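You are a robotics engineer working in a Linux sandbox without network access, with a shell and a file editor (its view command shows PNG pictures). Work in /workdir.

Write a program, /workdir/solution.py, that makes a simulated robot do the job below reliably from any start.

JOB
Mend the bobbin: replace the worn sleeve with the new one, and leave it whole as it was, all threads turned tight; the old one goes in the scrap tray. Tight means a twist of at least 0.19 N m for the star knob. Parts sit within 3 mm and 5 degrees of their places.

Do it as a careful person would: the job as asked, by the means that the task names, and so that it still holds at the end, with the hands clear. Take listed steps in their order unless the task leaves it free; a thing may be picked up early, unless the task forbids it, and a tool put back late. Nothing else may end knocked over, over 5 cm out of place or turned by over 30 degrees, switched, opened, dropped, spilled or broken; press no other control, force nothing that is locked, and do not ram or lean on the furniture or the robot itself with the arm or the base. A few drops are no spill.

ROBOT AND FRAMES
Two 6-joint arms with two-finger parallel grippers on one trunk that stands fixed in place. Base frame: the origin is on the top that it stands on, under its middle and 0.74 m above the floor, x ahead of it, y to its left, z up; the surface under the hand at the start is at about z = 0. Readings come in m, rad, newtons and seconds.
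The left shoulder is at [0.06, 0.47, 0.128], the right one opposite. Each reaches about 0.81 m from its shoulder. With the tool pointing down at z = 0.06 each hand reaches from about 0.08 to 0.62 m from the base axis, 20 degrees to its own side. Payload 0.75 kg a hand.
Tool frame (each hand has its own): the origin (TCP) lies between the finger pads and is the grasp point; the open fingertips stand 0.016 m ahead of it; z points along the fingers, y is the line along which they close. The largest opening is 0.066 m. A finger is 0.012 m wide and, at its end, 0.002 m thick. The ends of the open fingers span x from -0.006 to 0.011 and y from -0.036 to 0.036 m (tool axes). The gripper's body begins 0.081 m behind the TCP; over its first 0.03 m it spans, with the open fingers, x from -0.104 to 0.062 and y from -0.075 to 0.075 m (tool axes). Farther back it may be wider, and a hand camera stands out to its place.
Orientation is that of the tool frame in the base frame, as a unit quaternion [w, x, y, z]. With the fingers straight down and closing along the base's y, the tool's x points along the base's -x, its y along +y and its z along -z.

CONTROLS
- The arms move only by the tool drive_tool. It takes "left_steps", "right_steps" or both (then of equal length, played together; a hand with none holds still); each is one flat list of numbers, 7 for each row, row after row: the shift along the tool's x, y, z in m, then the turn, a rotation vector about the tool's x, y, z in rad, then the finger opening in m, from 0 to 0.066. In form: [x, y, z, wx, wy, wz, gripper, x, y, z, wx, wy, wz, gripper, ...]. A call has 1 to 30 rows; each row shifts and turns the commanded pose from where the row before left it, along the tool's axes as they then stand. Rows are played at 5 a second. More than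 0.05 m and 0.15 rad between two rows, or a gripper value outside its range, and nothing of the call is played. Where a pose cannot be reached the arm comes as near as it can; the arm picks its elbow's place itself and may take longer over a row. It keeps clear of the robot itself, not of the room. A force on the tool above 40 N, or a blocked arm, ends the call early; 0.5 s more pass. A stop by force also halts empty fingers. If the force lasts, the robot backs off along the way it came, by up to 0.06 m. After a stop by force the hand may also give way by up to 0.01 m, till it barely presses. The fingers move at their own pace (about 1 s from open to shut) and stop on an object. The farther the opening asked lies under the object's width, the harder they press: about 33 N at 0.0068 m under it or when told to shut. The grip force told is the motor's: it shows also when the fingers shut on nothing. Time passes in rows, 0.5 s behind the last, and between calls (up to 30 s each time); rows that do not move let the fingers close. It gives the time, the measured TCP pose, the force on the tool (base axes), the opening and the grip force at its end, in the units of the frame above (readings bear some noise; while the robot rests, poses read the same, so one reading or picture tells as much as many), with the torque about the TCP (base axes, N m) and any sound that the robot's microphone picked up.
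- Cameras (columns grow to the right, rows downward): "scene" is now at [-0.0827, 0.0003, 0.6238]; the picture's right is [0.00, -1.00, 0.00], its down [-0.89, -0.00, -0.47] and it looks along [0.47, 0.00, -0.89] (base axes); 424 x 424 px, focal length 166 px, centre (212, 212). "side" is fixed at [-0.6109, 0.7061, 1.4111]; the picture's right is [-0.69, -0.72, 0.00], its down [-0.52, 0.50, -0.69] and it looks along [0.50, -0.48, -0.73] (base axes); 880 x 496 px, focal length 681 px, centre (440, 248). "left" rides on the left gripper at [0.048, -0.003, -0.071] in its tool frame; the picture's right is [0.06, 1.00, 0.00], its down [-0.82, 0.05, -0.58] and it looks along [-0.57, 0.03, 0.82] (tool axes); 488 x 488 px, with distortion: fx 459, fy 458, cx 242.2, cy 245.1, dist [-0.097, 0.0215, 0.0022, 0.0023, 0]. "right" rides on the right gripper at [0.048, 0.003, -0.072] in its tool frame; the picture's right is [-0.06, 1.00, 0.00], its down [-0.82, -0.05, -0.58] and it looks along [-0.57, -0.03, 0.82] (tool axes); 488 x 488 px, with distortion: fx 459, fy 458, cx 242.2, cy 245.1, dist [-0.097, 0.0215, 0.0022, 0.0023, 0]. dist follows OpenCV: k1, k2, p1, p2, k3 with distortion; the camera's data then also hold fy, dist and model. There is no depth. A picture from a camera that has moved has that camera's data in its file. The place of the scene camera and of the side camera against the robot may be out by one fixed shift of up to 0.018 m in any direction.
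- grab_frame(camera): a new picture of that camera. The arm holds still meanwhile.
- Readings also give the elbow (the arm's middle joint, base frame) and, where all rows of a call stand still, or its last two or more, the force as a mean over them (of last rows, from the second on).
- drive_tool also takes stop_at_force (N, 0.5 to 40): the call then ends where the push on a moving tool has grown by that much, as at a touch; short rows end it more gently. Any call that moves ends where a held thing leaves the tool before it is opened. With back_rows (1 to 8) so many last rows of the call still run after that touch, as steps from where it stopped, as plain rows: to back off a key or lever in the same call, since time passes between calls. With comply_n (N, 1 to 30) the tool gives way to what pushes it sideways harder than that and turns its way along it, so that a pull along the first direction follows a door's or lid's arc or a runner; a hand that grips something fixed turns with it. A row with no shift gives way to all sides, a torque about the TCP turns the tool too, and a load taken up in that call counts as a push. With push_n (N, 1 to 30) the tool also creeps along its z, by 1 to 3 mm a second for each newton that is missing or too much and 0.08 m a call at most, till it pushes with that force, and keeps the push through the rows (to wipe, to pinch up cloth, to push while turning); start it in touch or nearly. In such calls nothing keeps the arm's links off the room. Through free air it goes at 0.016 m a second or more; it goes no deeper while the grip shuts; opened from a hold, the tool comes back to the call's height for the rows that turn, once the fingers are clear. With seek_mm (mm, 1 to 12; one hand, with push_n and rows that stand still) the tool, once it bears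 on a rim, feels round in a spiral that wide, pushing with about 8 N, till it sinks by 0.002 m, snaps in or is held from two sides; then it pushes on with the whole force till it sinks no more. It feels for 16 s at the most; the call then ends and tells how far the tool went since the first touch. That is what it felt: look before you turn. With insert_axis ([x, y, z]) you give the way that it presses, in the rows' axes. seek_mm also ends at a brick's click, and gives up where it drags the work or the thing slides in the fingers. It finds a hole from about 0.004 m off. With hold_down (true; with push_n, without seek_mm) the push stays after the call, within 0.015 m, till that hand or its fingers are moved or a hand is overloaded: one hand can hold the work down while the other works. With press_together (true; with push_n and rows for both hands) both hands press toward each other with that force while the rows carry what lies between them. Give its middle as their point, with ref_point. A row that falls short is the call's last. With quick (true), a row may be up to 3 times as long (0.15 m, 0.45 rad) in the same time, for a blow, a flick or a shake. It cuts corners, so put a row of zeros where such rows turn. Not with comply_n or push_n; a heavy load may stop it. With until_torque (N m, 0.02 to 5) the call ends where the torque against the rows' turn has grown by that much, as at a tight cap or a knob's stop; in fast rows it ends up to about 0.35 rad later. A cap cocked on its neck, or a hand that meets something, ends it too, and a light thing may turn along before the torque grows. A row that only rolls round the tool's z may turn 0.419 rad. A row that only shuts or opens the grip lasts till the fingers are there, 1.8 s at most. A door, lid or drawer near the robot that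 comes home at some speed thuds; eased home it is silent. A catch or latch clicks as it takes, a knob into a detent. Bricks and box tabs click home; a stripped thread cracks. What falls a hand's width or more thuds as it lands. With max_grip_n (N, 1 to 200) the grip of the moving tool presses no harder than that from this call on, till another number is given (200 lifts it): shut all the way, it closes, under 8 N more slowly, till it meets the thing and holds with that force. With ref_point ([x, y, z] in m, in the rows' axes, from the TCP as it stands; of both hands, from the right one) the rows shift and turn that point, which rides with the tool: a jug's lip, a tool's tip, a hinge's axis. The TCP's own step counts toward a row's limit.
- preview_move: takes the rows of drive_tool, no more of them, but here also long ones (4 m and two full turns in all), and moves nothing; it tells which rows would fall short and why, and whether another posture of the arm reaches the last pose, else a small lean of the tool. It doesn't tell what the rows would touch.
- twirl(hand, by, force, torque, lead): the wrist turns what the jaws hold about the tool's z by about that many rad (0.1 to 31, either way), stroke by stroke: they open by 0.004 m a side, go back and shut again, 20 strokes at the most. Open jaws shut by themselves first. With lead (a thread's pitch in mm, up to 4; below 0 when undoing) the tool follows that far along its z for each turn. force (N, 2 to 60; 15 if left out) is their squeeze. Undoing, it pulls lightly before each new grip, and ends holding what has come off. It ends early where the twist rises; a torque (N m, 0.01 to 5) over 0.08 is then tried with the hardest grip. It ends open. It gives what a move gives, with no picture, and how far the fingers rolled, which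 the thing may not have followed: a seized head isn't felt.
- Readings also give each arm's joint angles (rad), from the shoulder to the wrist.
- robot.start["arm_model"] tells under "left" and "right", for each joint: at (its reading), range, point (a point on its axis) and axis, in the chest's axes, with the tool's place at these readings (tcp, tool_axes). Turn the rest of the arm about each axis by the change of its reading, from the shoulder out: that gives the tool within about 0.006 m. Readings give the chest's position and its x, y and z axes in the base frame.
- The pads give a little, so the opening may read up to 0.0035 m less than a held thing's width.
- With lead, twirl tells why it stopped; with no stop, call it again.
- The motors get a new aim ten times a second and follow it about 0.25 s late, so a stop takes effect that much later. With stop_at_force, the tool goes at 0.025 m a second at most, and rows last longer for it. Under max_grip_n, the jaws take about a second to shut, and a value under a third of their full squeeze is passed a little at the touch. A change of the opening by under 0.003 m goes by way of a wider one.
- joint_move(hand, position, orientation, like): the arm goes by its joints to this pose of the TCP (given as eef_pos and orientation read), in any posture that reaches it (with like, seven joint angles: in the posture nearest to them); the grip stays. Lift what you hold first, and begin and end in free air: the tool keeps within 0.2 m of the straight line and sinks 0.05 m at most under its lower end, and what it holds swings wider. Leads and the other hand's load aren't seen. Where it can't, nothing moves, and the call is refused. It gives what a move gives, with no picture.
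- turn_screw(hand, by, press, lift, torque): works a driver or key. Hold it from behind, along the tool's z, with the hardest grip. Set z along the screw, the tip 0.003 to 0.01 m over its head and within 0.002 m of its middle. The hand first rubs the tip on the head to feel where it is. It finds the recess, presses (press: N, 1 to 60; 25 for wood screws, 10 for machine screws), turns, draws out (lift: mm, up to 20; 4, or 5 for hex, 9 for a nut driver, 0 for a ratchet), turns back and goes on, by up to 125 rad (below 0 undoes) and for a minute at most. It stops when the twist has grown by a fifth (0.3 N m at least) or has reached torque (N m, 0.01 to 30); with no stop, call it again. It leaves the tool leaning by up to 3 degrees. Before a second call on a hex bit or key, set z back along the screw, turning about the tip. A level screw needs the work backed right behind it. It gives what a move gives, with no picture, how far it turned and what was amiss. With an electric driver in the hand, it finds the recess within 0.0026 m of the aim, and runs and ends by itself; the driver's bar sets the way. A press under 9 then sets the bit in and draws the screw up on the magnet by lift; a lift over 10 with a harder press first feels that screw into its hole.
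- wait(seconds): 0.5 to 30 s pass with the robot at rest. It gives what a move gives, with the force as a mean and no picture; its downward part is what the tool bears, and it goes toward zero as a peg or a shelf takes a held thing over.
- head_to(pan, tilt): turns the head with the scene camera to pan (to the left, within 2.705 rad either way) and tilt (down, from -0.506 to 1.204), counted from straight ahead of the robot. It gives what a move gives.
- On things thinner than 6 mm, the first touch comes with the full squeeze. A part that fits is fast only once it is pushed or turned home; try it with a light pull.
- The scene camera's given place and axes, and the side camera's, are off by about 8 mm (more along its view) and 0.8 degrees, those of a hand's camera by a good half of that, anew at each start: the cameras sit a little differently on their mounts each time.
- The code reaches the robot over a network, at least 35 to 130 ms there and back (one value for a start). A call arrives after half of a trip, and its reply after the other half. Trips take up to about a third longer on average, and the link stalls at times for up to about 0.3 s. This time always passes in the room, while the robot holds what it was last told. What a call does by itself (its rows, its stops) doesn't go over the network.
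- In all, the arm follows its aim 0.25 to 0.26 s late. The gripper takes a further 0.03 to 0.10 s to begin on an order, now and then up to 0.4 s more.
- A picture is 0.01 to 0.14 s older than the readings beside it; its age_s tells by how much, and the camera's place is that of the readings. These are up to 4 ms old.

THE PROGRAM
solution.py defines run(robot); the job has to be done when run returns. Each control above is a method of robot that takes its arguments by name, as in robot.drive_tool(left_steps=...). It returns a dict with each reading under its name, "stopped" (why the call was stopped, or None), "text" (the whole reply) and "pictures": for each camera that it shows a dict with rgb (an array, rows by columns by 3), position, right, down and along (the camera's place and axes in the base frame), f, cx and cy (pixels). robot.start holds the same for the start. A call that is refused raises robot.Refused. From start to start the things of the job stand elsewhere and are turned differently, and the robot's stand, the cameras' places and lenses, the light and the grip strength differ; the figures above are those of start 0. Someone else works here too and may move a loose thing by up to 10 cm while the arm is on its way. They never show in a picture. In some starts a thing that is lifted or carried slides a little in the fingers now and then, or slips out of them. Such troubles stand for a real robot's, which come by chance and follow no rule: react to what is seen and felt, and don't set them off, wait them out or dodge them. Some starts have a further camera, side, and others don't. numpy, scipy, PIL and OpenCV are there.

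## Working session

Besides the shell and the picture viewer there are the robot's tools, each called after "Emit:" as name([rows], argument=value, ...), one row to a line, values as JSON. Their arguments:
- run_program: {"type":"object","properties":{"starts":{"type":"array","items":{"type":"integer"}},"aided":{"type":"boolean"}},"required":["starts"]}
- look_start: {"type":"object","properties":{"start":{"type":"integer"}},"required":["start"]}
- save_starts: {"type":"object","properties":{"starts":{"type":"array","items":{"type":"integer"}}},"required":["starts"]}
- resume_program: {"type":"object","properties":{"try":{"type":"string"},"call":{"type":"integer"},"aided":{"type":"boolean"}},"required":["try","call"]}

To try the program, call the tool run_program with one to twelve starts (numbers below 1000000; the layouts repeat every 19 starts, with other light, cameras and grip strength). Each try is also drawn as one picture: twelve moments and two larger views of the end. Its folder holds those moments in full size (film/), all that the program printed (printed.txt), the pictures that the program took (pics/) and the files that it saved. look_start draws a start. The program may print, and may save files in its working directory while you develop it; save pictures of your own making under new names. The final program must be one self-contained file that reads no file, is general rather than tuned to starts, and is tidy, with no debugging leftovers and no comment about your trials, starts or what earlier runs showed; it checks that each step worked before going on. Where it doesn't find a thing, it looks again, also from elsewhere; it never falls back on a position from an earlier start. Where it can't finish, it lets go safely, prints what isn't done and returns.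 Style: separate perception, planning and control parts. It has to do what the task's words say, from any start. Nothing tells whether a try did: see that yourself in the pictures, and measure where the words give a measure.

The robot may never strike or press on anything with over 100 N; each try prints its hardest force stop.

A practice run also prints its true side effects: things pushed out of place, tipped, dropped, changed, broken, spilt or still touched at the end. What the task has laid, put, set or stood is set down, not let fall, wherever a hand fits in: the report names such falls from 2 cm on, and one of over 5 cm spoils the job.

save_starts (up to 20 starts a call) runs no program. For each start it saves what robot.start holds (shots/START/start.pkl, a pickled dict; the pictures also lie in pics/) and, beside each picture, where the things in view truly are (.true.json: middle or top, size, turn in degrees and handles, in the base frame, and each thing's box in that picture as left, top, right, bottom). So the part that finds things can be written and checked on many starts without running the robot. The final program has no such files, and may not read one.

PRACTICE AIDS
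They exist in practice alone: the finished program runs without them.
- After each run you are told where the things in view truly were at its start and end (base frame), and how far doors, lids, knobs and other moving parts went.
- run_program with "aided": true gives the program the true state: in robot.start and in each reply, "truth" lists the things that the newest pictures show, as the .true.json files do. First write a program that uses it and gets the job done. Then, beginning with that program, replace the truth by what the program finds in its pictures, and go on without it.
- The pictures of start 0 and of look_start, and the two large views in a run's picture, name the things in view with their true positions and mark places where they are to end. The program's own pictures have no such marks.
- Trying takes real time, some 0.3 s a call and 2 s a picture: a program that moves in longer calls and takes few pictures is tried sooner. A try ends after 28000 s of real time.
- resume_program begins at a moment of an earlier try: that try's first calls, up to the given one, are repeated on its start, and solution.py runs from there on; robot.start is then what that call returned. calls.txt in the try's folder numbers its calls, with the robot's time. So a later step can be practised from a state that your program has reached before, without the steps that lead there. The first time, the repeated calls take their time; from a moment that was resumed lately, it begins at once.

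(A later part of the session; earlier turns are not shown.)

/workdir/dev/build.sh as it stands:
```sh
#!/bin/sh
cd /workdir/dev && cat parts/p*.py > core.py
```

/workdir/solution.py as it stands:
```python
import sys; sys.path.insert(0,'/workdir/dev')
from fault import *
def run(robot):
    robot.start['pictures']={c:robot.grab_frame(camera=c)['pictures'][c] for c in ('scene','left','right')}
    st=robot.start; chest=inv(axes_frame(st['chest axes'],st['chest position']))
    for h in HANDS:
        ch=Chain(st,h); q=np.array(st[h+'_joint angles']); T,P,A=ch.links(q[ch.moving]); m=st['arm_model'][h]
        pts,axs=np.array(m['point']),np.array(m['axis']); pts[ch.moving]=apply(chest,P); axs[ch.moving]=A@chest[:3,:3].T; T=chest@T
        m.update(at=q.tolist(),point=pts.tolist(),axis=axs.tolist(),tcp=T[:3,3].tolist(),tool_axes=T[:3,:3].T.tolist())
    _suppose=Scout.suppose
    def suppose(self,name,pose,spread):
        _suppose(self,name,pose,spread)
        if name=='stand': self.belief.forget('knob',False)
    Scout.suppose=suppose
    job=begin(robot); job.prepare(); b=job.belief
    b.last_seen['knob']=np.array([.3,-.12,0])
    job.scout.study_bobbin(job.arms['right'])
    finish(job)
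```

```bash
cd /workdir; ls; ls dev; ls runs | tail -5; bash dev/build.sh; cmp dev/core.py runs/054_start135/solution.py && echo same_as_v8; wc -l dev/parts/*
```

```text
dev
pics
runs
shots
solution.py
start0
FG.json
G.json
__pycache__
body.py
body2.py
body_an.py
body_an2.py
body_d.pkl
build.sh
cal1.pkl
cal1.py
cal2.py
cal3.py
cal4.py
cal5.py
cal6.py
cal7.py
col.py
core.py
core_v1.py
edit.py
ex.py
fault.py
geo0.py
hook.py
kin.py
mont.py
parts
parts_v1
parts_v2
parts_v3
parts_v4
parts_v5
parts_v6
parts_v7
parts_v8
pl.py
rel.sh
res.py
res2.py
res3.py
res4.py
rnd.py
sag.py
sh.sh
sup.py
t1.py
t2.py
t3.py
t4.py
t5.py
t_50.py
t_59.py
t_c2.py
t_cap.py
t_col.py
t_fit.py
t_g.py
t_id.py
t_id2.py
t_k.py
t_k2.py
t_lie.py
t_m.py
t_r.py
t_s3.py
t_survey.py
t_tan.py
t_v.py
t_z.py
tw.py
unused.py
vis.py
wrap.py
054_start132
054_start133
054_start134
054_start135
055_start135
same_as_v8
   179 dev/parts/p0_base.py
   363 dev/parts/p1_vision.py
   167 dev/parts/p2_belief.py
   157 dev/parts/p3_survey.py
   294 dev/parts/p4_plan.py
   177 dev/parts/p5_control.py
   654 dev/parts/p6_job.py
  1991 total
```

```bash
cd /workdir; cat dev/parts/p4_plan.py
```

```text
# =================================================================================================
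# Planning: postures and ways that keep clear
# =================================================================================================

FINGERS_DOWN = frame(np.diag([-1.0, 1.0, -1.0]))

# Balls (x, y, z, radius) that cover the hand, in the tool frame.
HAND_BALLS = np.array(
    [(x, side * y, z, r) for side in (-1, 1)
     for x, y, z, r in ((0.003, 0.032, 0.008, 0.009), (0, 0.036, -0.018, 0.016), (-0.006, 0.042, -0.05, 0.025))]
    + [(x, y, -0.108, 0.03) for x in (-0.078, -0.022, 0.036) for y in (-0.05, 0, 0.05)]
    + [(0.055, 0, -0.085, 0.025), (-0.045, 0, -0.145, 0.05), (0.02, 0, -0.145, 0.05)])

# How high on a thing the hand grips, and its tilts from the thing's axis, the best first.
# The first tilt for a sleeve lets the hand's camera look straight down the bore.
GRIPS = {'knob': (0.028, (0, 15, -15, 30, 45, 60)), 'worn': (SLEEVE_H - 0.018, (31, 42, 18, 52, 5))}
GRIPS['new'] = GRIPS['worn']

# For a fallen thing: the grip's height and tilt, and the lean at which it is let go. From a small lean
# it settles upright. Otherwise it is laid on its side with a heading that suits the next grip.
RIGHTINGS = {'knob': ((0.027, 75, 30), (0.027, 65, 20), (0.027, 84, 39),
                      (0.003, 145, 105), (0.003, 135, 105), (0.003, 120, 105), (0.027, 105, 105)),
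             'worn': ((0.07, 52, 0), (0.07, 62, 0), (0.07, 42, 0), (0.07, 72, 10), (0.05, 90, 90), (0.07, 90, 90))}
RIGHTINGS['new'] = RIGHTINGS['worn']

# The heights over a spot between which a thing is set down.
SET_DOWN = (0.05, 0)


def grip_pose(height, tilt=0.0):
    """The tool in a thing's frame. A tilt brings the hand's camera over the thing's axis."""
    return shift(z=height) @ FINGERS_DOWN @ tip(tilt)


def box_distance(points, half_x, half_y, radius, height, hollow=False):
    sides = abs(points[:, :2]) - [half_x, half_y]
    across = np.linalg.norm(sides.clip(0), axis=1) + sides.max(1).clip(None, 0) - radius
    gaps = np.c_[abs(across + 0.003) - 0.003 if hollow else across, abs(points[:, 2] - height / 2) - height / 2]
    return np.linalg.norm(gaps.clip(0), axis=1) + gaps.max(1).clip(None, 0)


class Planner:
    """Works in true joint angles, that is, with the believed errors added to the readings.

    dead_ends holds the tool poses at which the robot would not let a hand go on.
    """

    def __init__(self, belief):
        self.belief = belief
        self.leaflet, self.dead_ends = None, {hand: [] for hand in HANDS}
        self.mast = np.c_[np.linspace((0, 0, 0.06), belief.pose('scene eye')[:3, 3] * [1.6, 1, 0.75], 14),
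                          np.full(14, 0.03)]

    def joints(self, hand):
        return self.belief.joints[hand] + self.belief.error[hand]

    def balls(self, hand, joints):
        """Balls that cover an arm and what it holds."""
        tool, points, _ = self.belief.chain[hand].links(joints)
        links = np.vstack([np.linspace(points[2], points[k], 6) for k in (1, 4)])
        parts = [np.c_[apply(tool, HAND_BALLS[:, :3]), HAND_BALLS[:, 3]], np.c_[links, np.full(12, 0.05)]]
        for name in self.belief.children(hand):
            _, _, radius, height = BULK[name][0]
            rim = np.vstack([circle(8) * (radius - 0.005) + UP * z for z in (0.005, height / 2, height - 0.005)])
            parts.append(np.c_[apply(tool @ self.belief.local[name], rim), np.full(len(rim), 0.005)])
        return np.vstack(parts)

    def robot_balls(self, hands):
        """Balls round the robot, with these of its arms."""
        parts = [self.mast, [(0, 0, 0.03, 0.065)]] + [self.balls(hand, self.joints(hand)) for hand in hands]
        parts += [[(*chain.shoulder[:2], z, radius)] for chain in self.belief.chain.values()
                  for z, radius in ((0, 0.115), (0.1, 0.08))]
        return np.vstack(parts)

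    def known_balls(self, hands, flat=True):
        """The same, and balls round the known things but the open tray, with the flat ones or without."""
        parts = [self.robot_balls(hands)]
        for name in set(self.belief.things()) - {'tray'}:
            for half_x, half_y, radius, height in BULK[name]:
                if flat or radius:
                    spans = [np.linspace(low, high, int((high - low) / 0.012) + 1)
                             for low, high in ((-half_x, half_x), (-half_y, half_y), (0, height))]
                    points = apply(self.belief.pose(name), np.stack(np.meshgrid(*spans), -1).reshape(-1, 3))
                    parts.append(np.c_[points, np.full(len(points), radius + 0.01)])
        return np.vstack(parts)

    def room_distance(self, points, ignore=()):
        """How far the points are from the fixtures and from the things that stand about."""
        found = [box_distance(points, 0, 0, 0.05, 0.095),
                 (np.linalg.norm(points[:, None] - self.mast[:, :3], axis=2) - self.mast[:, 3]).min(1)]
        if self.leaflet is not None:
            x, y, z = apply(inv(self.leaflet), points).T
            face = (LEAFLET_LEAN * z - LEAFLET_H * x) / np.hypot(LEAFLET_LEAN, LEAFLET_H)
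            gaps = np.c_[np.maximum(face, z - LEAFLET_H), abs(y) - LEAFLET_HALF]
            found.append(np.linalg.norm(gaps.clip(0), axis=1) + gaps.max(1).clip(None, 0) - 0.01)
        for name in self.belief.things():
            if name not in ignore and self.belief.parent[name] not in HANDS:
                local = apply(inv(self.belief.pose(name)), points)
                found += [box_distance(local, *size, hollow=name == 'tray') for size in BULK[name]]
        return np.min(found, 0)

    def overlaps(self, name):
        """Whether a thing is believed to be inside another."""
        middle = apply(self.belief.pose(name), UP[None] * MIDDLE[name])
        return self.room_distance(middle, (name,))[0] < 0

    def floor(self, place):
        """The height of what a thing rests on at a place."""
        for name, size, height in (('stand', CLEATS, PLATE[2]), ('tray', TRAY, TRAY_FLOOR)):
            if name in self.belief.local and (abs(apply(inv(self.belief.pose(name)), place))[:2] < size[:2]).all():
                return height
        return 0.0

    def clearance(self, hand, joints, ignore=()):
        """The smallest gap between the arm, with its load, and anything not to be ignored."""
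        balls = self.balls(hand, joints)
        gaps = [self.room_distance(balls[:, :3], ignore) - balls[:, 3]]
        own = balls[:len(HAND_BALLS)]
        for chain in self.belief.chain.values():
            foot = own[:, :3] - chain.shoulder * [1, 1, 0]
            gaps += [box_distance(foot, 0, 0, *size) - own[:, 3] for size in ((0.105, 0.03), (0.065, 0.17))]
        for end in self.dead_ends[hand]:
            apart = inv(end) @ self.belief.chain[hand].tool(joints)
            gaps.append(max(np.linalg.norm(apart[:3, 3]), 0.14 * np.linalg.norm(rotvec(apart[:3, :3]))) - 0.05)
        if 'other arm' not in ignore:
            other = HANDS[hand == 'left']
            others = self.balls(other, self.joints(other))
            gaps.append(np.linalg.norm(balls[:, None, :3] - others[:, :3], axis=2) - balls[:, 3:] - others[:, 3])
        if 'table' not in ignore:
            gaps.append(balls[:, 2] - balls[:, 3])
        return min(gap.min() for gap in gaps)

    def posture(self, hand, goal):
        """The elbow-up joint angles for a tool pose, or None."""
        chain = self.belief.chain[hand]
        seed = np.array([0, 0.2, 1.1, 0, 1.6, 0])
        wrist, ahead = (apply(pose, -0.2 * UP) - chain.shoulder for pose in (goal, chain.tool(seed)))
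        seed[0] = (np.arctan2(wrist[1], wrist[0]) - np.arctan2(ahead[1], ahead[0])) * chain.axes[0, 2]
        tool, _, axes = chain.links(seed)
        seed[5] = heading(inv(tool) @ goal) * (axes[5] @ tool[:3, 2])
        joints = chain.solve(goal, seed)
        return None if joints is None else wrap(joints)

    def line(self, hand, goal, joints=None, step=0.01):
        """Postures along the straight way to a tool pose, or None where it is out of reach."""
        chain = self.belief.chain[hand]
        path = [self.joints(hand) if joints is None else joints]
        first = chain.tool(path[0])
        way, turn = goal[:3, 3] - first[:3, 3], rotvec(first[:3, :3].T @ goal[:3, :3])
        count = int(max(np.linalg.norm(way) / step, np.linalg.norm(turn) / 0.25)) + 1
        for part in np.arange(1, count + 1) / count:
            path.append(chain.solve(frame(first[:3, :3] @ rot(turn * part), first[:3, 3] + way * part), path[-1]))
            if path[-1] is None or (path[-1] < chain.low).any() or (path[-1] > chain.high).any():
                return None
        return path[1:]

    def ease(self, hand, poses, ignore=(), overlap=0.0):
        """Rates a run of tool poses: 1 with ample room for joints and hand, 0 with none but the overlap."""
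        chain, joints, worst = self.belief.chain[hand], self.posture(hand, poses[0]), 1.0
        for pose in poses:
            joints = None if joints is None else chain.solve(pose, joints)
            if joints is None:
                return -np.inf
            over_table = apply(pose, HAND_BALLS[:, :3])[:, 2] - HAND_BALLS[:, 3]
            worst = min(worst, (chain.margin(joints) - 0.05) / 0.3, over_table.min() / 0.008)
            if worst > 0:
                worst = min(worst, (self.clearance(hand, joints, (*ignore, 'table', 'other arm')) + overlap) / 0.04)
            if worst <= 0:
                break
        return worst

    def best(self, hand, runs, ignore=(), overlap=0.0):
        """The rating and the index of the best of some runs of tool poses. A short way counts a little."""
        options = [(-np.inf, 0, None)]
        for index, poses in enumerate(runs):
            rating = self.ease(hand, poses, ignore, overlap)
            if rating > 0:
                effort = np.abs(self.posture(hand, poses[0]) - self.joints(hand)).sum()
                options.append((rating - 0.03 * effort, rating, index))
        return max(options)[1:]

    def turn_to_suit(self, hand, base, grips, heights, ignore=()):
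        """The rating and the frame, turned as best suits a hand that moves along its axis with these grips."""
        frames = [headed(base, angle) for angle in np.radians(np.arange(0, 360, 10))]
        runs = [[pose @ shift(z=z) @ grip for grip in grips for z in heights] for pose in frames]
        rating, index = self.best(hand, runs, ignore)
        return rating, None if index is None else frames[index]

    def approach(self, name, grip, distance):
        """The tool pose at a distance from a grip: along an upright thing's axis, else along the fingers."""
        pose = self.belief.pose(name)
        return pose @ grip @ shift(z=-distance) if lying(pose) else pose @ shift(z=distance) @ grip

    def choose_grip(self, hand, name, goal, heights, ignore=()):
        """The rating and the grip with which a hand can best take a thing and bring it to a goal."""
        height, tilts = GRIPS[name]
        angles = np.radians(np.arange(30, 360, 60) if name == 'knob' else np.arange(0, 360, 10))
        on_bobbin = self.belief.parent[name] == 'stand'
        best = 0, None
        for rank, tilt in enumerate(tilts):
            grips = [spin(angle) @ grip_pose(height, tilt) for angle in angles]
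            runs = [[self.approach(name, grip, z) for z in (0.13 if on_bobbin else 0.07, 0)] for grip in grips]
            rating, index = self.best(hand, runs, (name, 'stand') if on_bobbin else (name,))
            if rating > 0:
                rating = min(rating, self.turn_to_suit(hand, goal, [grips[index]], heights, (name, *ignore))[0])
            if rating * 0.7 ** rank > best[0]:
                best = rating * 0.7 ** rank, grips[index]
            if best[0] > 0.7 ** (rank + 1):
                break
        return best

    def choose_righting(self, name):
        """The hand and the grip that best take a fallen thing, and the pose in which to let it go.

        Where it has rolled against something, the balls round the hand may overlap that a little.
        """
        pose, options = self.belief.pose(name), []
        ends = [np.eye(4)] + [shift(z=SLEEVE_H) @ tip(180)] * (name != 'knob')
        turns = np.radians(np.arange(0, 360, 10) if lean(pose) > 2.6 else [0])
        bases = [end @ spin(np.arctan2(*(pose @ end)[2, 1::-1]) + turn) for end in ends for turn in turns]
        holds = [grip_pose(height, tilt) @ shift(z=-0.004) for height, tilt, _ in RIGHTINGS[name]]
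        for hand, (rank, hold), overlap in product(HANDS, enumerate(holds), (0, 0.015)):
            runs = [[self.approach(name, base @ hold, distance) for distance in (0.07, 0)] for base in bases]
            rating, index = self.best(hand, runs, (name,), overlap)
            if rating > 0:
                rest = tipped(name, RIGHTINGS[name][rank][2]) @ spin(np.pi)
                rating *= 0.9 ** rank * (0.1 if lying(rest) and not overlap else 1)
                options.append(((overlap, -rating), hand, bases[index], hold, rest))
        for _, hand, base, hold, rest in sorted(options, key=lambda option: option[0]):
            spot = self.choose_spot(hand, [hand], name, [rest @ hold] + [rest @ holds[0]] * int(lying(rest)))
            if spot is not None:
                return hand, base @ hold, spot @ rest @ inv(base)
        raise Trouble(f'no hand can stand the {TITLE[name]} up')

    def choose_spot(self, hand, hands, name, grips):
        """A free spot that some hands reach, turned to suit one of them with these grips, or None."""
        for spot in self.free_spots(hands, name):
            rating, spot = self.turn_to_suit(hand, spot, grips, SET_DOWN, (name,))
            if rating > 0.3:
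                return spot
        return None

    def free_spots(self, hands, name):
        """Places on the table, near the stand and well clear of all else, that these hands reach."""
        stand = self.belief.pose('stand')[:3, 3] * [1, 1, 0]
        spots = np.vstack([stand + circle(24) * radius for radius in (0.15, 0.18, 0.21, 0.25)])
        room = self.room_distance(spots + 0.01 * UP, ('stand', name))
        reach = [np.linalg.norm((spots - self.belief.chain[hand].shoulder)[:, :2], axis=1) for hand in hands]
        scores = (room.clip(None, 0.12) - 0.4 * np.max(abs(np.array(reach) - 0.38), 0)
                  - 0.2 * np.linalg.norm(spots - stand, axis=1))
        return [shift(*spots[index]) for index in np.argsort(-scores)
                if spots[index, 0] > 0.06 and room[index] > 0.05][:12]

    def vantage(self, hand, place):
        """A tool pose from which the hand's camera looks at a place, as steeply as it can, or None."""
        for slant in (0, 20, -20, 40, -40):
            stance = tip(slant) @ grip_pose(0.19, 31)
            rating, turned = self.turn_to_suit(hand, shift(*place[:2]), [stance], (0,))
            if rating > 0.5:
                return turned @ stance
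        return None

    def route(self, hand, goal):
        """A clear way to a posture: up as little as needed, across by the joints, and down."""
        chain = self.belief.chain[hand]
        ends = [(joints, chain.tool(joints), self.clearance(hand, joints)) for joints in (self.joints(hand), goal)]

        def shortfall(joints):
            place = chain.tool(joints)[:3, 3]
            need = min(gap - 0.003 + 0.25 * np.linalg.norm(place - pose[:3, 3]) for _, pose, gap in ends)
            return min(need, 0.03) - self.clearance(hand, joints)

        best = np.inf, None
        for level in (0, 0.1, 0.14, 0.18, 0.22, 0.26, 0.3, 0.34):
            for inwards in (0, 0.06, 0.12):
                legs = []
                for joints, pose, _ in ends:
                    rise = max(0, level - pose[2, 3])
                    back = unit((chain.shoulder - pose[:3, 3]) * [1, 1, 0]) * inwards
                    first = [joints] + (self.line(hand, shift(z=min(rise, 0.05)) @ pose, joints, 0.02) or [])
                    second = self.line(hand, shift(*back[:2], rise) @ pose, first[-1], 0.02)
                    legs.append(second and first + second)
                if not all(legs):
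                    continue
                count = int(np.abs(legs[0][-1] - legs[1][-1]).max() / 0.08) + 2
                path = legs[0][1:] + list(np.linspace(legs[0][-1], legs[1][-1], count)[1:-1]) + legs[1][::-1]
                best = min(best, (max(map(shortfall, path)), path), key=lambda option: option[0])
                if best[0] <= 0:
                    return best[1]
        if best[0] > 0.018:
            raise Trouble(f'the {hand} hand has no clear way')
        return best[1]
```

```bash
cd /workdir; cp dev/core.py solution.py; cat dev/parts/p6_job.py
```

```text
# =================================================================================================
# Skills: looking for things and handling them
# =================================================================================================

class Scout:
    """Takes the cameras to where they can see, and finds what is lost."""

    SCENE_SLACK = doubt(0.002, 0.002, 1, 1)

    def __init__(self, robot, belief, planner, arms):
        self.robot, self.belief, self.planner, self.arms = robot, belief, planner, arms
        self.studied, self.first_survey = set(), None

    def nearest_arms(self, place):
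        return sorted(self.arms.values(), key=lambda arm: np.linalg.norm(arm.chain.shoulder - place))

    def travel(self, arm, goal):
        """Only one arm works at a time."""
        self.arms[HANDS[arm.hand == 'left']].park()
        arm.travel(goal)

    def whole(self, name):
        """The parts that are looked for together with a thing."""
        return [name] + (self.belief.children(name) if name == 'stand' else [])

    def scene(self, known):
        view = View(self.robot.grab_frame(camera='scene')['pictures']['scene'], 'scene')
        return Survey(view, self.belief.pose('scene eye'), known(HANDS))

    def lose(self, name):
        self.belief.forget(name)
        raise Trouble(f'the {TITLE[name]} is not where it was')

    def glance(self, *names):
        """Checks loose things on the table with the scene camera, as far as the arms leave them in view."""
        survey = self.scene(self.planner.robot_balls)
        survey.view.hidden[~survey.open] = 1
        for name in names:
            if self.belief.parent[name] is None and self.belief.match(survey.view, [name], self.SCENE_SLACK):
                jump = level_doubt(name, self.belief.pose(name), 0.01, 1e-4, 0.1, 10)
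                if not self.belief.observe(survey.view, name, jump=jump, least=0.45, slack=self.SCENE_SLACK):
                    self.lose(name)

    def see(self, arm, name):
        """Corrects a thing's pose from the hand's camera. A loose thing that is not there is lost."""
        if name == 'stand' or self.belief.parent[name] == 'stand':
            return self.see_bobbin(arm)
        pose = self.belief.pose(name)
        self.belief.loosen(name, level_doubt(name, pose, 5e-4, 1e-5, 0.02, 3))
        jump, least = level_doubt(name, pose, 0.01, 0.001, 0.5, 15), 0.28 if lying(pose) else 0.35
        if not self.belief.observe(arm.look(), name, jump=jump, least=least):
            self.lose(name)

    def see_bobbin(self, arm):
        """Where the bobbin looks wrong, both its place and the arm's errors are put in doubt."""
        self.belief.loosen('stand', doubt(4e-4, 1e-5, 0.02, 0.4))
        if not self.belief.observe(arm.look(), *self.whole('stand'), jump=doubt(0.004, 0.002, 0.5, 2), least=0.4):
            self.belief.loosen('stand', doubt(0.01, 5e-4, 0.1, 3))
            self.belief.loosen(arm.hand, np.diag(Belief.JOINT_ERROR ** 2) / 4)
            self.studied.discard(arm.hand)
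            raise Trouble('the bobbin does not look as expected')

    def beside_bobbin(self, arm, turn, height):
        """Takes the hand's camera to where it sees the bobbin from above and from one side."""
        stand = self.belief.pose('stand')
        away = stand[:3, 3] - arm.chain.shoulder
        poses = [headed(stand, np.arctan2(away[1], away[0]) + turn + aside) @ shift(x=-0.03) @ grip_pose(height, tilt)
                 for tilt in (0, 15, -15) for aside in (0, 0.5, -0.5)]
        pose = next((pose for pose in poses if self.planner.ease(arm.hand, [pose]) > 0.3), None)
        if pose is not None:
            self.travel(arm, pose)
        return pose is not None

    def study_bobbin(self, arm):
        """Looks at the bobbin from three sides, once for each arm. That also shows up the arm's errors."""
        if arm.hand not in self.studied:
            for turn, height in ((0, 0.215), (2, 0.2), (-2, 0.2)):
                if self.beside_bobbin(arm, turn, height):
                    with suppress(Trouble):
                        self.see_bobbin(arm)
            self.studied.add(arm.hand)

    def suppose(self, name, pose, spread):
        """Puts a thing into the belief. The bobbin is whole when it is first found."""
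        self.belief.place(name, pose, level_doubt(name, pose, *spread) + doubt(0, 0, 0, 15 * lying(pose)))
        if name == 'stand':
            self.mount('worn', COLLAR_TOP, 3e-4)
            self.mount('knob', DRUM_TOP, 5e-4, 0, 15)

    def mount(self, name, height, height_doubt, angle=0.0, angle_doubt=1):
        """Takes a thing to sit on the bobbin's axis."""
        self.belief.place(name, shift(z=height) @ spin(angle), doubt(3e-4, height_doubt, 0.2, angle_doubt), 'stand')

    def guesses(self, survey, name, others=()):
        """Where a thing may be, the nearest to where it was last seen first."""
        poses = [pose for pose in (*others, *survey.guesses(name)) if not survey.on_leaflet(pose, self.planner.leaflet)]
        if name in self.belief.last_seen:
            poses.sort(key=lambda pose: np.linalg.norm(pose[:2, 3] - self.belief.last_seen[name][:2]))
        return poses[:5]

    def spot(self, survey, name):
        """Takes a thing to stand upright where the scene camera sees it."""
        for pose in self.guesses(survey, name):
            self.suppose(name, pose, (0.02, 0.0007, 0.15, 5))
            if self.belief.observe(survey.view, *self.whole(name), least=0.5, slack=self.SCENE_SLACK):
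                return True
            self.belief.forget(name, note=False)
        return False

    def identify(self, survey, name, guess):
        """Tries each way in which the thing may rest near a guess, and keeps the best fit that makes sense."""
        guess, trials = guess @ shift(z=self.planner.floor(guess[:3, 3])), []
        for rest, play in resting_poses(name):
            spread = 0.015, 8e-4 * play, play, 15
            self.suppose(name, guess @ rest, spread)
            fit = self.belief.match(survey.view, self.whole(name))
            if fit and fit.support > 0.42:
                pose = self.belief.local[name] = guess @ rest @ twist(fit.twists[:6])
                if name not in SMALL_PARTS or (survey.shows(name, pose) and not self.planner.overlaps(name)):
                    trials.append((fit.merit - 0.5 * play, pose, spread))
        if trials:
            self.suppose(name, *max(trials, key=lambda trial: trial[0])[1:])
            if self.belief.observe(survey.view, *self.whole(name)):
                return True
        self.belief.forget(name, note=False)
        return False

    def inspect(self, name, place):
        """Looks at a place with a free hand's camera. Tells whether the thing was found."""
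        for arm in self.nearest_arms(place):
            pose = None if arm.load() else self.planner.vantage(arm.hand, place)
            if pose is not None:
                self.travel(arm, pose)
                view, eye = arm.look(), arm.hand + ' eye'
                view.hide_fingers(self.belief.pose(arm.hand, eye), self.belief.opening[arm.hand])
                survey = Survey(view, self.belief.pose(eye), self.planner.known_balls(()))
                guesses = self.guesses(survey, name) + [shift(*place[:2])] * (name in SMALL_PARTS)
                return any(self.identify(survey, name, guess) for guess in guesses)
        return False

    def perched(self, view, name):
        """Tries each way in which a part may sit loose on the bobbin, and keeps the best fit."""
        trials = []
        for pose, cov in perches(name):
            self.belief.place(name, pose, cov, 'stand')
            fit = self.belief.match(view, [name])
            if fit and fit.support > 0.5:
                trials.append((fit.merit, pose, cov))
        if trials:
            self.belief.place(name, *max(trials, key=lambda trial: trial[0])[1:], 'stand')
            return self.belief.observe(view, name)
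        self.belief.forget(name, note=False)
        return False

    def fell_back(self, name):
        """Whether a part that was lost over the bobbin has come to sit on it, as seen from up to three sides."""
        stand = self.belief.pose('stand')[:3, 3]
        if np.linalg.norm((self.belief.last_seen.get(name, stand + 1) - stand)[:2]) > 0.03:
            return False
        arm = next(arm for arm in self.nearest_arms(stand) if not arm.load())
        for turn in (0, 2, -2):
            if self.beside_bobbin(arm, turn, 0.25):
                view = arm.look()
                self.belief.observe(view, *self.whole('stand'))
                if self.perched(view, name):
                    return True
        return False

    def find(self, name):
        """Looks for a thing with the scene camera, then place by place with the hands' cameras."""
        if name in SMALL_PARTS and self.fell_back(name):
            return True
        for arm in self.arms.values():
            arm.park()
        survey = self.scene(self.planner.known_balls)
        if (name not in SMALL_PARTS or any(map(Arm.load, self.arms.values()))) and self.spot(survey, name):
            return True
        hint = self.belief.last_seen.get(name, np.array([0.22, 0, 0]))
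        grid = [np.array([x, y, 0]) for x in (0.1, 0.26, 0.42) for y in np.arange(-0.45, 0.4, 0.16)]
        grid.sort(key=lambda point: np.linalg.norm((point - hint)[:2]))
        changes = survey.changes(self.first_survey, self.planner.known_balls(HANDS, flat=False))
        places = [pose[:3, 3] for pose in self.guesses(survey, name, changes)]
        return any(self.inspect(name, place) for place in places + [hint] + grid)


class Handler:
    """Picks things up, carries them and sets them down."""

    # A sleeve that is squeezed goes oval and binds on the drum.
    GRIP_FORCE = {'knob': 25, 'worn': 7, 'new': 7}
    GRIP_WIDTH = {'knob': (0.033, 0.058), 'worn': (0.045, 0.059), 'new': (0.045, 0.059)}

    def __init__(self, belief, planner, arms, scout):
        self.belief, self.planner, self.arms, self.scout = belief, planner, arms, scout

    def holder(self, name):
        return self.arms.get(self.belief.parent.get(name))

    def height(self, name):
        return self.belief.pose(name, 'stand')[2, 3]

    def off_axis(self, name):
        return np.hypot(*self.belief.pose(name, 'stand')[:2, 3])

    def tool_for(self, name, pose):
        """The tool pose that puts the held thing at a pose."""
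        return pose @ inv(self.belief.local[name])

    def on_axis(self, name, height):
        """The tool pose that puts the held thing on the bobbin's axis at a height, turned as it is."""
        goal = self.belief.pose('stand') @ shift(z=height)
        return self.tool_for(name, goal @ spin(heading(inv(goal) @ self.belief.pose(name))))

    def close_on(self, arm, name):
        low, high = self.GRIP_WIDTH[name]
        if not low < arm.fingers(0, self.GRIP_FORCE[name]) < high:
            raise Trouble(f'the grip on the {TITLE[name]} failed')

    def hold(self, arm, name):
        self.belief.attach(name, arm.hand, doubt(0.001, 5e-4, 0.5, 4))
        self.check_hold(arm)

    def check_hold(self, arm):
        """Measures how the load lies in the hand, and gives it up as lost if the fingers have shut."""
        name, view = arm.load(), arm.look()
        if arm.reading('opening') < self.GRIP_WIDTH[name][0]:
            self.belief.forget(name)
            raise Trouble(f'the {TITLE[name]} slipped out of the fingers')
        play = self.belief.grip_play(name)
        self.belief.loosen(name, 0.3 * play)
        for scale in (9, 60):
            if self.belief.observe(view, name, jump=scale * play, least=0.3):
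                break
        return view

    def watch(self, arm):
        """Measures the load and the bobbin under it in one view."""
        name, view = arm.load(), self.check_hold(arm)
        self.belief.loosen('stand', doubt(3e-4, 1e-5, 0.02, 0.3))
        self.belief.observe(view, *self.scout.whole('stand'))
        overlap = DRUM_TOP - self.height(name)
        if name != 'knob' and overlap > 0.006 and self.off_axis(name) < min(0.004 + overlap / 2, 0.025):
            ends = np.outer([0, min(overlap, SLEEVE_H)], UP)
            self.belief.require(name, 'stand', lambda pose: apply(pose, ends)[:, :2].ravel(), [3e-4] * 4)

    def take(self, arm, name, grip):
        """Comes down on a thing, looking on the way, grips it and lifts it."""
        on_bobbin = self.belief.parent[name] == 'stand'
        self.scout.travel(arm, self.planner.approach(name, grip, 0.075))
        self.scout.see(arm, name)
        arm.settle(self.planner.approach(name, grip, 0.045), 0.002)
        self.scout.see(arm, name)
        arm.settle(self.planner.approach(name, grip, 0.036))
        arm.settle(self.planner.approach(name, grip, 0), 0.0015)
        self.scout.see(arm, name)
        self.close_on(arm, name)
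        self.hold(arm, name)
        if on_bobbin:
            self.draw_off(arm)
        else:
            arm.rise(arm.pose()[2, 3] + 0.03)
            self.check_hold(arm)

    def draw_off(self, arm):
        """Raises the load along the bobbin's axis until it is clear of the stud."""
        name = arm.load()
        for _ in range(12):
            height = self.height(name)
            if height > STUD_TOP + 0.008 or self.off_axis(name) > 0.03:
                return
            arm.expect_free(arm.slide(self.on_axis(name, min(height + 0.025, STUD_TOP + 0.016)),
                                      free=False, pace=0.005))
            self.watch(arm)
        raise Trouble(f'the {TITLE[name]} does not come off')

    def carry(self, arm, goal, heights, ignore=()):
        """Brings the load to the first of some heights over a goal. Returns the goal as it is turned."""
        name = arm.load()
        self.draw_off(arm)
        _, goal = self.planner.turn_to_suit(arm.hand, goal, [inv(self.belief.local[name])], heights, ignore)
        if goal is None:
            raise Trouble(f'the {arm.hand} hand has no room')
        self.scout.travel(arm, self.tool_for(name, goal @ shift(z=heights[0])))
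        return goal

    def touch_down(self, arm, spot):
        """Lowers the load on to a spot under it until the arm lags."""
        name = arm.load()
        self.check_hold(arm)
        arm.settle(self.tool_for(name, shift(z=0.01) @ spot), 0.002, 0.002)
        self.check_hold(arm)
        for depth in (0.003, 0.007, 0.011):
            arm.slide(self.tool_for(name, shift(z=-depth) @ spot), free=False, pace=0.003)
            self.check_hold(arm)
            if self.belief.pose(name)[2, 3] > spot[2, 3] - depth + 0.0015:
                break

    def set_down(self, arm, spot):
        """Stands the load on a spot under it, lets go and looks at it."""
        name = arm.load()
        self.touch_down(arm, spot)
        pose = self.belief.pose(name)
        self.belief.place(name, shift(*pose[:2, 3], spot[2, 3]) @ spin(heading(pose)), doubt(0.004, 7e-4, 0.3, 5))
< truncated lines 304-338 >
...lief.pose(target) @ shift(z=floor), (target, *self.belief.children(target))
        arm = self.holder(name)
        if arm and self.planner.turn_to_suit(arm.hand, goal, [inv(self.belief.local[name])], heights, ignore)[0] > 0:
            return arm
        plan = None if arm else self.plan_fetch(name, goal, heights, ignore)
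        if plan is None:
            if not arm:
                plans = (self.plan_fetch(name, spot, SET_DOWN, ()) for spot in self.planner.free_spots(HANDS, name)[:3])
                arm, grip = next(filter(None, plans), (None, None))
                if not arm:
                    raise Trouble(f'no hand reaches the {TITLE[name]}')
                self.take(arm, name, grip)
            self.set_aside(arm, HANDS)
            plan = self.plan_fetch(name, goal, heights, ignore)
        if plan is None:
            raise Trouble(f'no hand can bring the {TITLE[name]} to the {TITLE[target]}')
        if target == 'stand' or self.belief.parent[name] == 'stand':
            self.scout.study_bobbin(plan[0])
        self.take(plan[0], name, plan[1])
        return plan[0]

    def enter(self, arm, mouth, depth):
        """Feeds the load over a mouth on the bobbin's axis. It sinks only while it is within a funnel."""
        name = arm.load()
        for gap in (0.026, 0.018):
            self.watch(arm)
            arm.expect_free(arm.slide(self.on_axis(name, mouth + gap)))
        arm.expect_free(arm.slide(shift(z=-0.006) @ arm.pose()))
        lowest, stalls = np.inf, 0
        for _ in range(30):
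            self.watch(arm)
            pose = self.belief.pose(name, 'stand')
            x, y, height = pose[:3, 3]
            if height < mouth - depth:
                return
            if height < lowest - 0.001:
                lowest, stalls = height, 0
            if stalls > 3 or lean(pose) > 0.06:
                break
            sinks = height < mouth or np.hypot(x, y) < 0.0009 + 0.25 * max(0, height - mouth - 0.003)
            stalls += sinks and height < mouth + 0.002
            arm.nudge(-self.belief.pose('stand')[:3, :3] @ [0.7 * x, 0.7 * y, 0.0025 * sinks])
        raise Trouble(f'the {TITLE[name]} does not go on to the bobbin')

    def lower(self, arm, heights, lag):
        """Lowers the load along the bobbin's axis, with no more push than the soft arm's lag gives."""
        name = arm.load()
        for height in heights:
            for _ in range(3):
                arm.expect_free(arm.slide(self.on_axis(name, height), free=False, pace=0.004))
                self.watch(arm)
                if self.height(name) < height + lag:
                    break
            else:
                raise Trouble(f'the {TITLE[name]} catches on the bobbin')

    def leave_on_bobbin(self, arm):
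        """Lets go of the load on the bobbin's axis, rises and looks at it."""
        name = arm.load()
        pose = self.belief.pose(name, 'stand')
        self.scout.mount(name, pose[2, 3], 0.002, heading(pose), 5)
        arm.fingers(WIDE_OPEN)
        arm.rise(arm.pose()[2, 3] + 0.05)
        view = arm.look()
        self.belief.observe(view, *self.scout.whole('stand'))
        if not self.belief.observe(view, name, jump=doubt(5e-4, 0.008, 1, 15)):
            self.belief.forget(name)
            raise Trouble(f'the {TITLE[name]} did not stay on the bobbin')


class Turner:
    """Turns the knob on its stud, stroke by stroke, and watches it rise or sink."""

    GRIP = spin(np.pi / 6) @ grip_pose(GRIPS['knob'][0])
    ROLL_END = 2.8
    # The motor's torque at which the knob is tight. It includes the wrist's own friction.
    TIGHT_TWIST = 0.5

    def __init__(self, belief, planner, scout, handler):
        self.belief, self.planner, self.scout, self.handler = belief, planner, scout, handler

    def over_knob(self, arm, height=0.0):
        """The tool pose on the stud's axis for a grip on the knob, with the roll as it is."""
        goal = self.belief.pose('stand') @ shift(z=self.handler.height('knob') + height) @ self.GRIP
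        return goal @ spin(heading(inv(goal) @ arm.pose()))

    def reach(self):
        """Brings the open fingers of the nearer hand round the knob."""
        arm = self.scout.nearest_arms(self.belief.pose('stand')[:3, 3])[0]
        self.scout.study_bobbin(arm)
        self.scout.travel(arm, self.over_knob(arm, 0.05))
        self.scout.see(arm, 'knob')
        arm.settle(self.over_knob(arm, 0.035), 0.0015)
        arm.settle(self.over_knob(arm), 0.002)
        self.scout.see(arm, 'knob')
        return arm

    def grip(self, arm, side):
        """Winds the open hand back towards one end of its roll and shuts it on two opposite lobes."""
        phase = heading(self.belief.pose('knob', arm.hand) @ self.GRIP)
        spare = (side * (side * self.ROLL_END - arm.rolled() - phase)) % (np.pi / 3)
        arm.expect_free(arm.roll(side * (self.ROLL_END - spare)))
        arm.settle(self.over_knob(arm))
        self.handler.close_on(arm, 'knob')
        return arm.rolled()

    def release(self, arm, gripped_at):
        """Opens the fingers after a stroke. Returns how much the knob rose."""
        before, turned = self.belief.local['knob'], arm.rolled() - gripped_at
        arm.fingers(WIDE_OPEN)
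        height = np.clip(before[2, 3] - turned / 2 / np.pi * PITCH, DRUM_TOP, THREAD_START + 0.001)
        self.scout.mount('knob', height, 0.001, heading(before) - turned, 10)
        self.scout.see(arm, 'knob')
        return self.handler.height('knob') - before[2, 3]

    def unscrew(self):
        """Turns the knob until it rises no more, and takes it off."""
        arm = self.reach()
        for _ in range(16):
            gripped_at = self.grip(arm, 1)
            arm.roll(-self.ROLL_END)
            if self.release(arm, gripped_at) < 0.0004 and self.handler.height('knob') > THREAD_START - 0.0015:
                break
        else:
            raise Trouble('the star knob does not come loose')
        self.grip(arm, -1)
        self.handler.hold(arm, 'knob')
        self.handler.draw_off(arm)

    def tighten(self, arm):
        """One stroke: briskly while the seat is far, then in small steps. Tells whether it ended tight."""
        free_turn = (self.handler.height('knob') - DRUM_TOP - 0.001) / PITCH * 2 * np.pi
        stiff = free_turn > 0.3 and arm.roll(min(arm.rolled() + free_turn, self.ROLL_END), until_torque=0.35)
        angle = arm.command[5] * arm.roll_sign()
        while arm.twist() < self.TIGHT_TWIST and angle < self.ROLL_END - 0.01:
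            angle = min(angle + (0.03 if stiff or arm.twist() > 0.17 else 0.2), self.ROLL_END)
            arm.expect_free(arm.roll(angle, pace=0.13))
        return arm.twist() >= self.TIGHT_TWIST

    def screw_down(self):
        """Turns the knob down until it is tight. Tells whether it is then on its seat."""
        arm, idle = self.reach(), 0
        while idle < 4:
            gripped_at = self.grip(arm, -1)
            arm.slide(shift(z=-0.002) @ arm.pose(), free=False)
            tight = self.tighten(arm)
            idle += self.release(arm, gripped_at) > -0.0005
            if tight:
                arm.rise(arm.pose()[2, 3] + 0.04)
                self.scout.see(arm, 'knob')
                return self.handler.height('knob') < DRUM_TOP + 0.0015
        return False


# =================================================================================================
# The job
# =================================================================================================

class Job:
    """Takes the next step that the believed state calls for, until none is left."""

    def __init__(self, robot):
        self.robot = robot
        self.belief = Belief(robot.start)
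        self.planner = Planner(self.belief)
        self.arms = {hand: Arm(robot, self.belief, self.planner, hand) for hand in HANDS}
        self.scout = Scout(robot, self.belief, self.planner, self.arms)
        self.handler = Handler(self.belief, self.planner, self.arms, self.scout)
        self.turner = Turner(self.belief, self.planner, self.scout, self.handler)
        self.ready = self.tight = False
        self.missing = set()
        self.failures = Trouble, robot.Refused, np.linalg.LinAlgError

    def prepare(self):
        """Clears the view, learns where each hand's camera sits from its fingers, and surveys the table."""
        first = View(self.robot.start['pictures']['scene'], 'scene')
        self.planner.leaflet = Survey(first, self.belief.pose('scene eye')).leaflet()
        for arm in self.arms.values():
            arm.rise(0.32)
            arm.park()
            arm.anchor()
            for width in (0.012, WIDE_OPEN):
                arm.fingers(width)
                self.belief.observe(arm.look(), arm.hand, slack=doubt(5e-4, 7e-4, 0.3, 0.3))
        survey = self.scout.first_survey = self.scout.scene(self.planner.known_balls)
        self.planner.leaflet = survey.leaflet()
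        for name in ('stand', 'tray', 'new'):
            self.scout.spot(survey, name)
        self.ready = True

    def find(self, name):
        if not self.scout.find(name):
            self.missing.add(name)

    def put_knob_aside(self):
        arm = self.handler.holder('knob')
        self.scout.glance('tray', 'new')
        self.handler.set_aside(arm, [arm.hand])

    def scrap_worn(self):
        arm = self.handler.fetch('worn', 'tray', TRAY_FLOOR, SET_DOWN)
        self.scout.glance('tray', 'new')
        spot = self.handler.carry(arm, self.belief.pose('tray') @ shift(z=TRAY_FLOOR), SET_DOWN, ('tray',))
        self.scout.glance('tray')
        self.handler.set_down(arm, shift(*self.belief.pose('tray')[:2, 3], TRAY_FLOOR) @ spin(heading(spot)))
        self.scout.see(arm, 'tray')

    def scrapped(self):
        """Whether the worn sleeve stands or lies in the tray with both its ends."""
        if self.belief.parent['worn'] is not None or 'tray' not in self.belief.local:
            return False
        ends = apply(self.belief.pose('worn', 'tray'), np.outer([0, SLEEVE_H], UP))
        return (abs(ends[:, :2]) < TRAY[:2]).all() and ends[:, 2].mean() < TRAY_FLOOR + MIDDLE['worn'] + 0.01

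    def fallen(self, name):
        """Whether a part lies where it has to be picked up again."""
        loose = name in self.belief.children(None) and not (name == 'worn' and self.scrapped())
        return loose and lying(self.belief.pose(name))

    def knob_loose(self):
        """Whether the knob is on its stud, but too high to be held by the thread."""
        return self.belief.parent.get('knob') == 'stand' and self.handler.height('knob') > THREAD_START - 0.004

    def bring_to_bobbin(self, name, seat):
        heights = (STUD_TOP + 0.03, seat)
        arm = self.handler.fetch(name, 'stand', 0, heights)
        self.handler.carry(arm, self.belief.pose('stand'), heights, self.scout.whole('stand'))
        return arm

    def fit_new(self):
        arm = self.bring_to_bobbin('new', COLLAR_TOP)
        self.handler.enter(arm, DRUM_TOP, 0.007)
        self.handler.lower(arm, np.linspace(DRUM_TOP - 0.018, COLLAR_TOP - 0.003, 7), 0.006)
        self.handler.leave_on_bobbin(arm)

    def place_knob(self):
        arm = self.bring_to_bobbin('knob', THREAD_START)
        self.handler.enter(arm, STUD_TOP, 0.0035)
        self.handler.leave_on_bobbin(arm)

    def fasten_knob(self):
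        self.tight = self.turner.screw_down()
        if not self.tight:
            self.turner.unscrew()
            raise Trouble('the star knob did not run down its thread')

    def undone(self):
        """The parts of the job that are still to do, each with its step."""
        parent = self.belief.parent.get
        seated = parent('new') == 'stand' and self.handler.height('new') < COLLAR_TOP + 0.002
        askew = self.knob_loose() and lean(self.belief.local['knob']) > 0.12
        steps = [('survey the table', self.prepare, not self.ready)]
        steps += [(f'find the {TITLE[name]}', partial(self.find, name), name not in self.belief.local)
                  for name in TITLE if name not in self.missing]
        steps += [('straighten the star knob', partial(self.bring_to_bobbin, 'knob', THREAD_START), askew),
                  ('unscrew the star knob', self.turner.unscrew, parent('knob') == 'stand' and not seated),
                  ('put the star knob aside', self.put_knob_aside, parent('knob') in HANDS and not seated)]
        steps += [(f'stand the {TITLE[name]} up', partial(self.handler.stand_up, name), self.fallen(name))
                  for name in SMALL_PARTS]
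        steps += [('scrap the worn sleeve', self.scrap_worn, 'worn' in self.belief.local and not self.scrapped()),
                  ('fit the new sleeve', self.fit_new, not seated),
                  ('put the star knob back', self.place_knob, parent('knob') != 'stand'),
                  ('tighten the star knob', self.fasten_knob, not self.tight)]
        return [(title, step) for title, step, needed in steps if needed]

    def recover(self, let_go):
        """Finds out what the hands still hold and may set it down. An empty hand opens and rises clear.

        A knob that sat loose on its stud may have been upset, and is looked for anew.
        """
        if self.knob_loose():
            self.belief.forget('knob')
        for arm in self.arms.values():
            with suppress(*self.failures):
                if arm.load():
                    self.handler.check_hold(arm)
                    if let_go:
                        self.handler.set_aside(arm, [arm.hand])
            with suppress(*self.failures):
                if not arm.load():
                    arm.fingers(WIDE_OPEN)
                    arm.rise(0.2)
                    arm.anchor()

    def mend(self):
        """Tries a failed step again, every third time with a new grip. Only the worn sleeve may stay lost."""
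        failed = Counter()
        for _ in range(60):
            if not self.undone() or self.missing - {'worn'} or max(failed.values(), default=0) > 8:
                return
            title, step = self.undone()[0]
            try:
                step()
            except self.failures as failure:
                print(f'Could not {title} this time: {failure}')
                failed[title] += 1
                self.recover(let_go=failed[title] % 3 == 0)

    def leave(self):
        """Sets down whatever is still held, and takes the hands clear."""
        for arm in self.arms.values():
            with suppress(*self.failures):
                if arm.load():
                    self.handler.set_aside(arm, [arm.hand])
            with suppress(*self.failures):
                arm.park()

    def report(self):
        undone = [f'find the {TITLE[name]}' for name in self.missing] + [title for title, _ in self.undone()]
        return 'Not done: ' + ', '.join(undone) + '.' if undone else 'The bobbin is mended.'


def run(robot):
    job = Job(robot)
    job.mend()
    job.leave()
    print(job.report())
```

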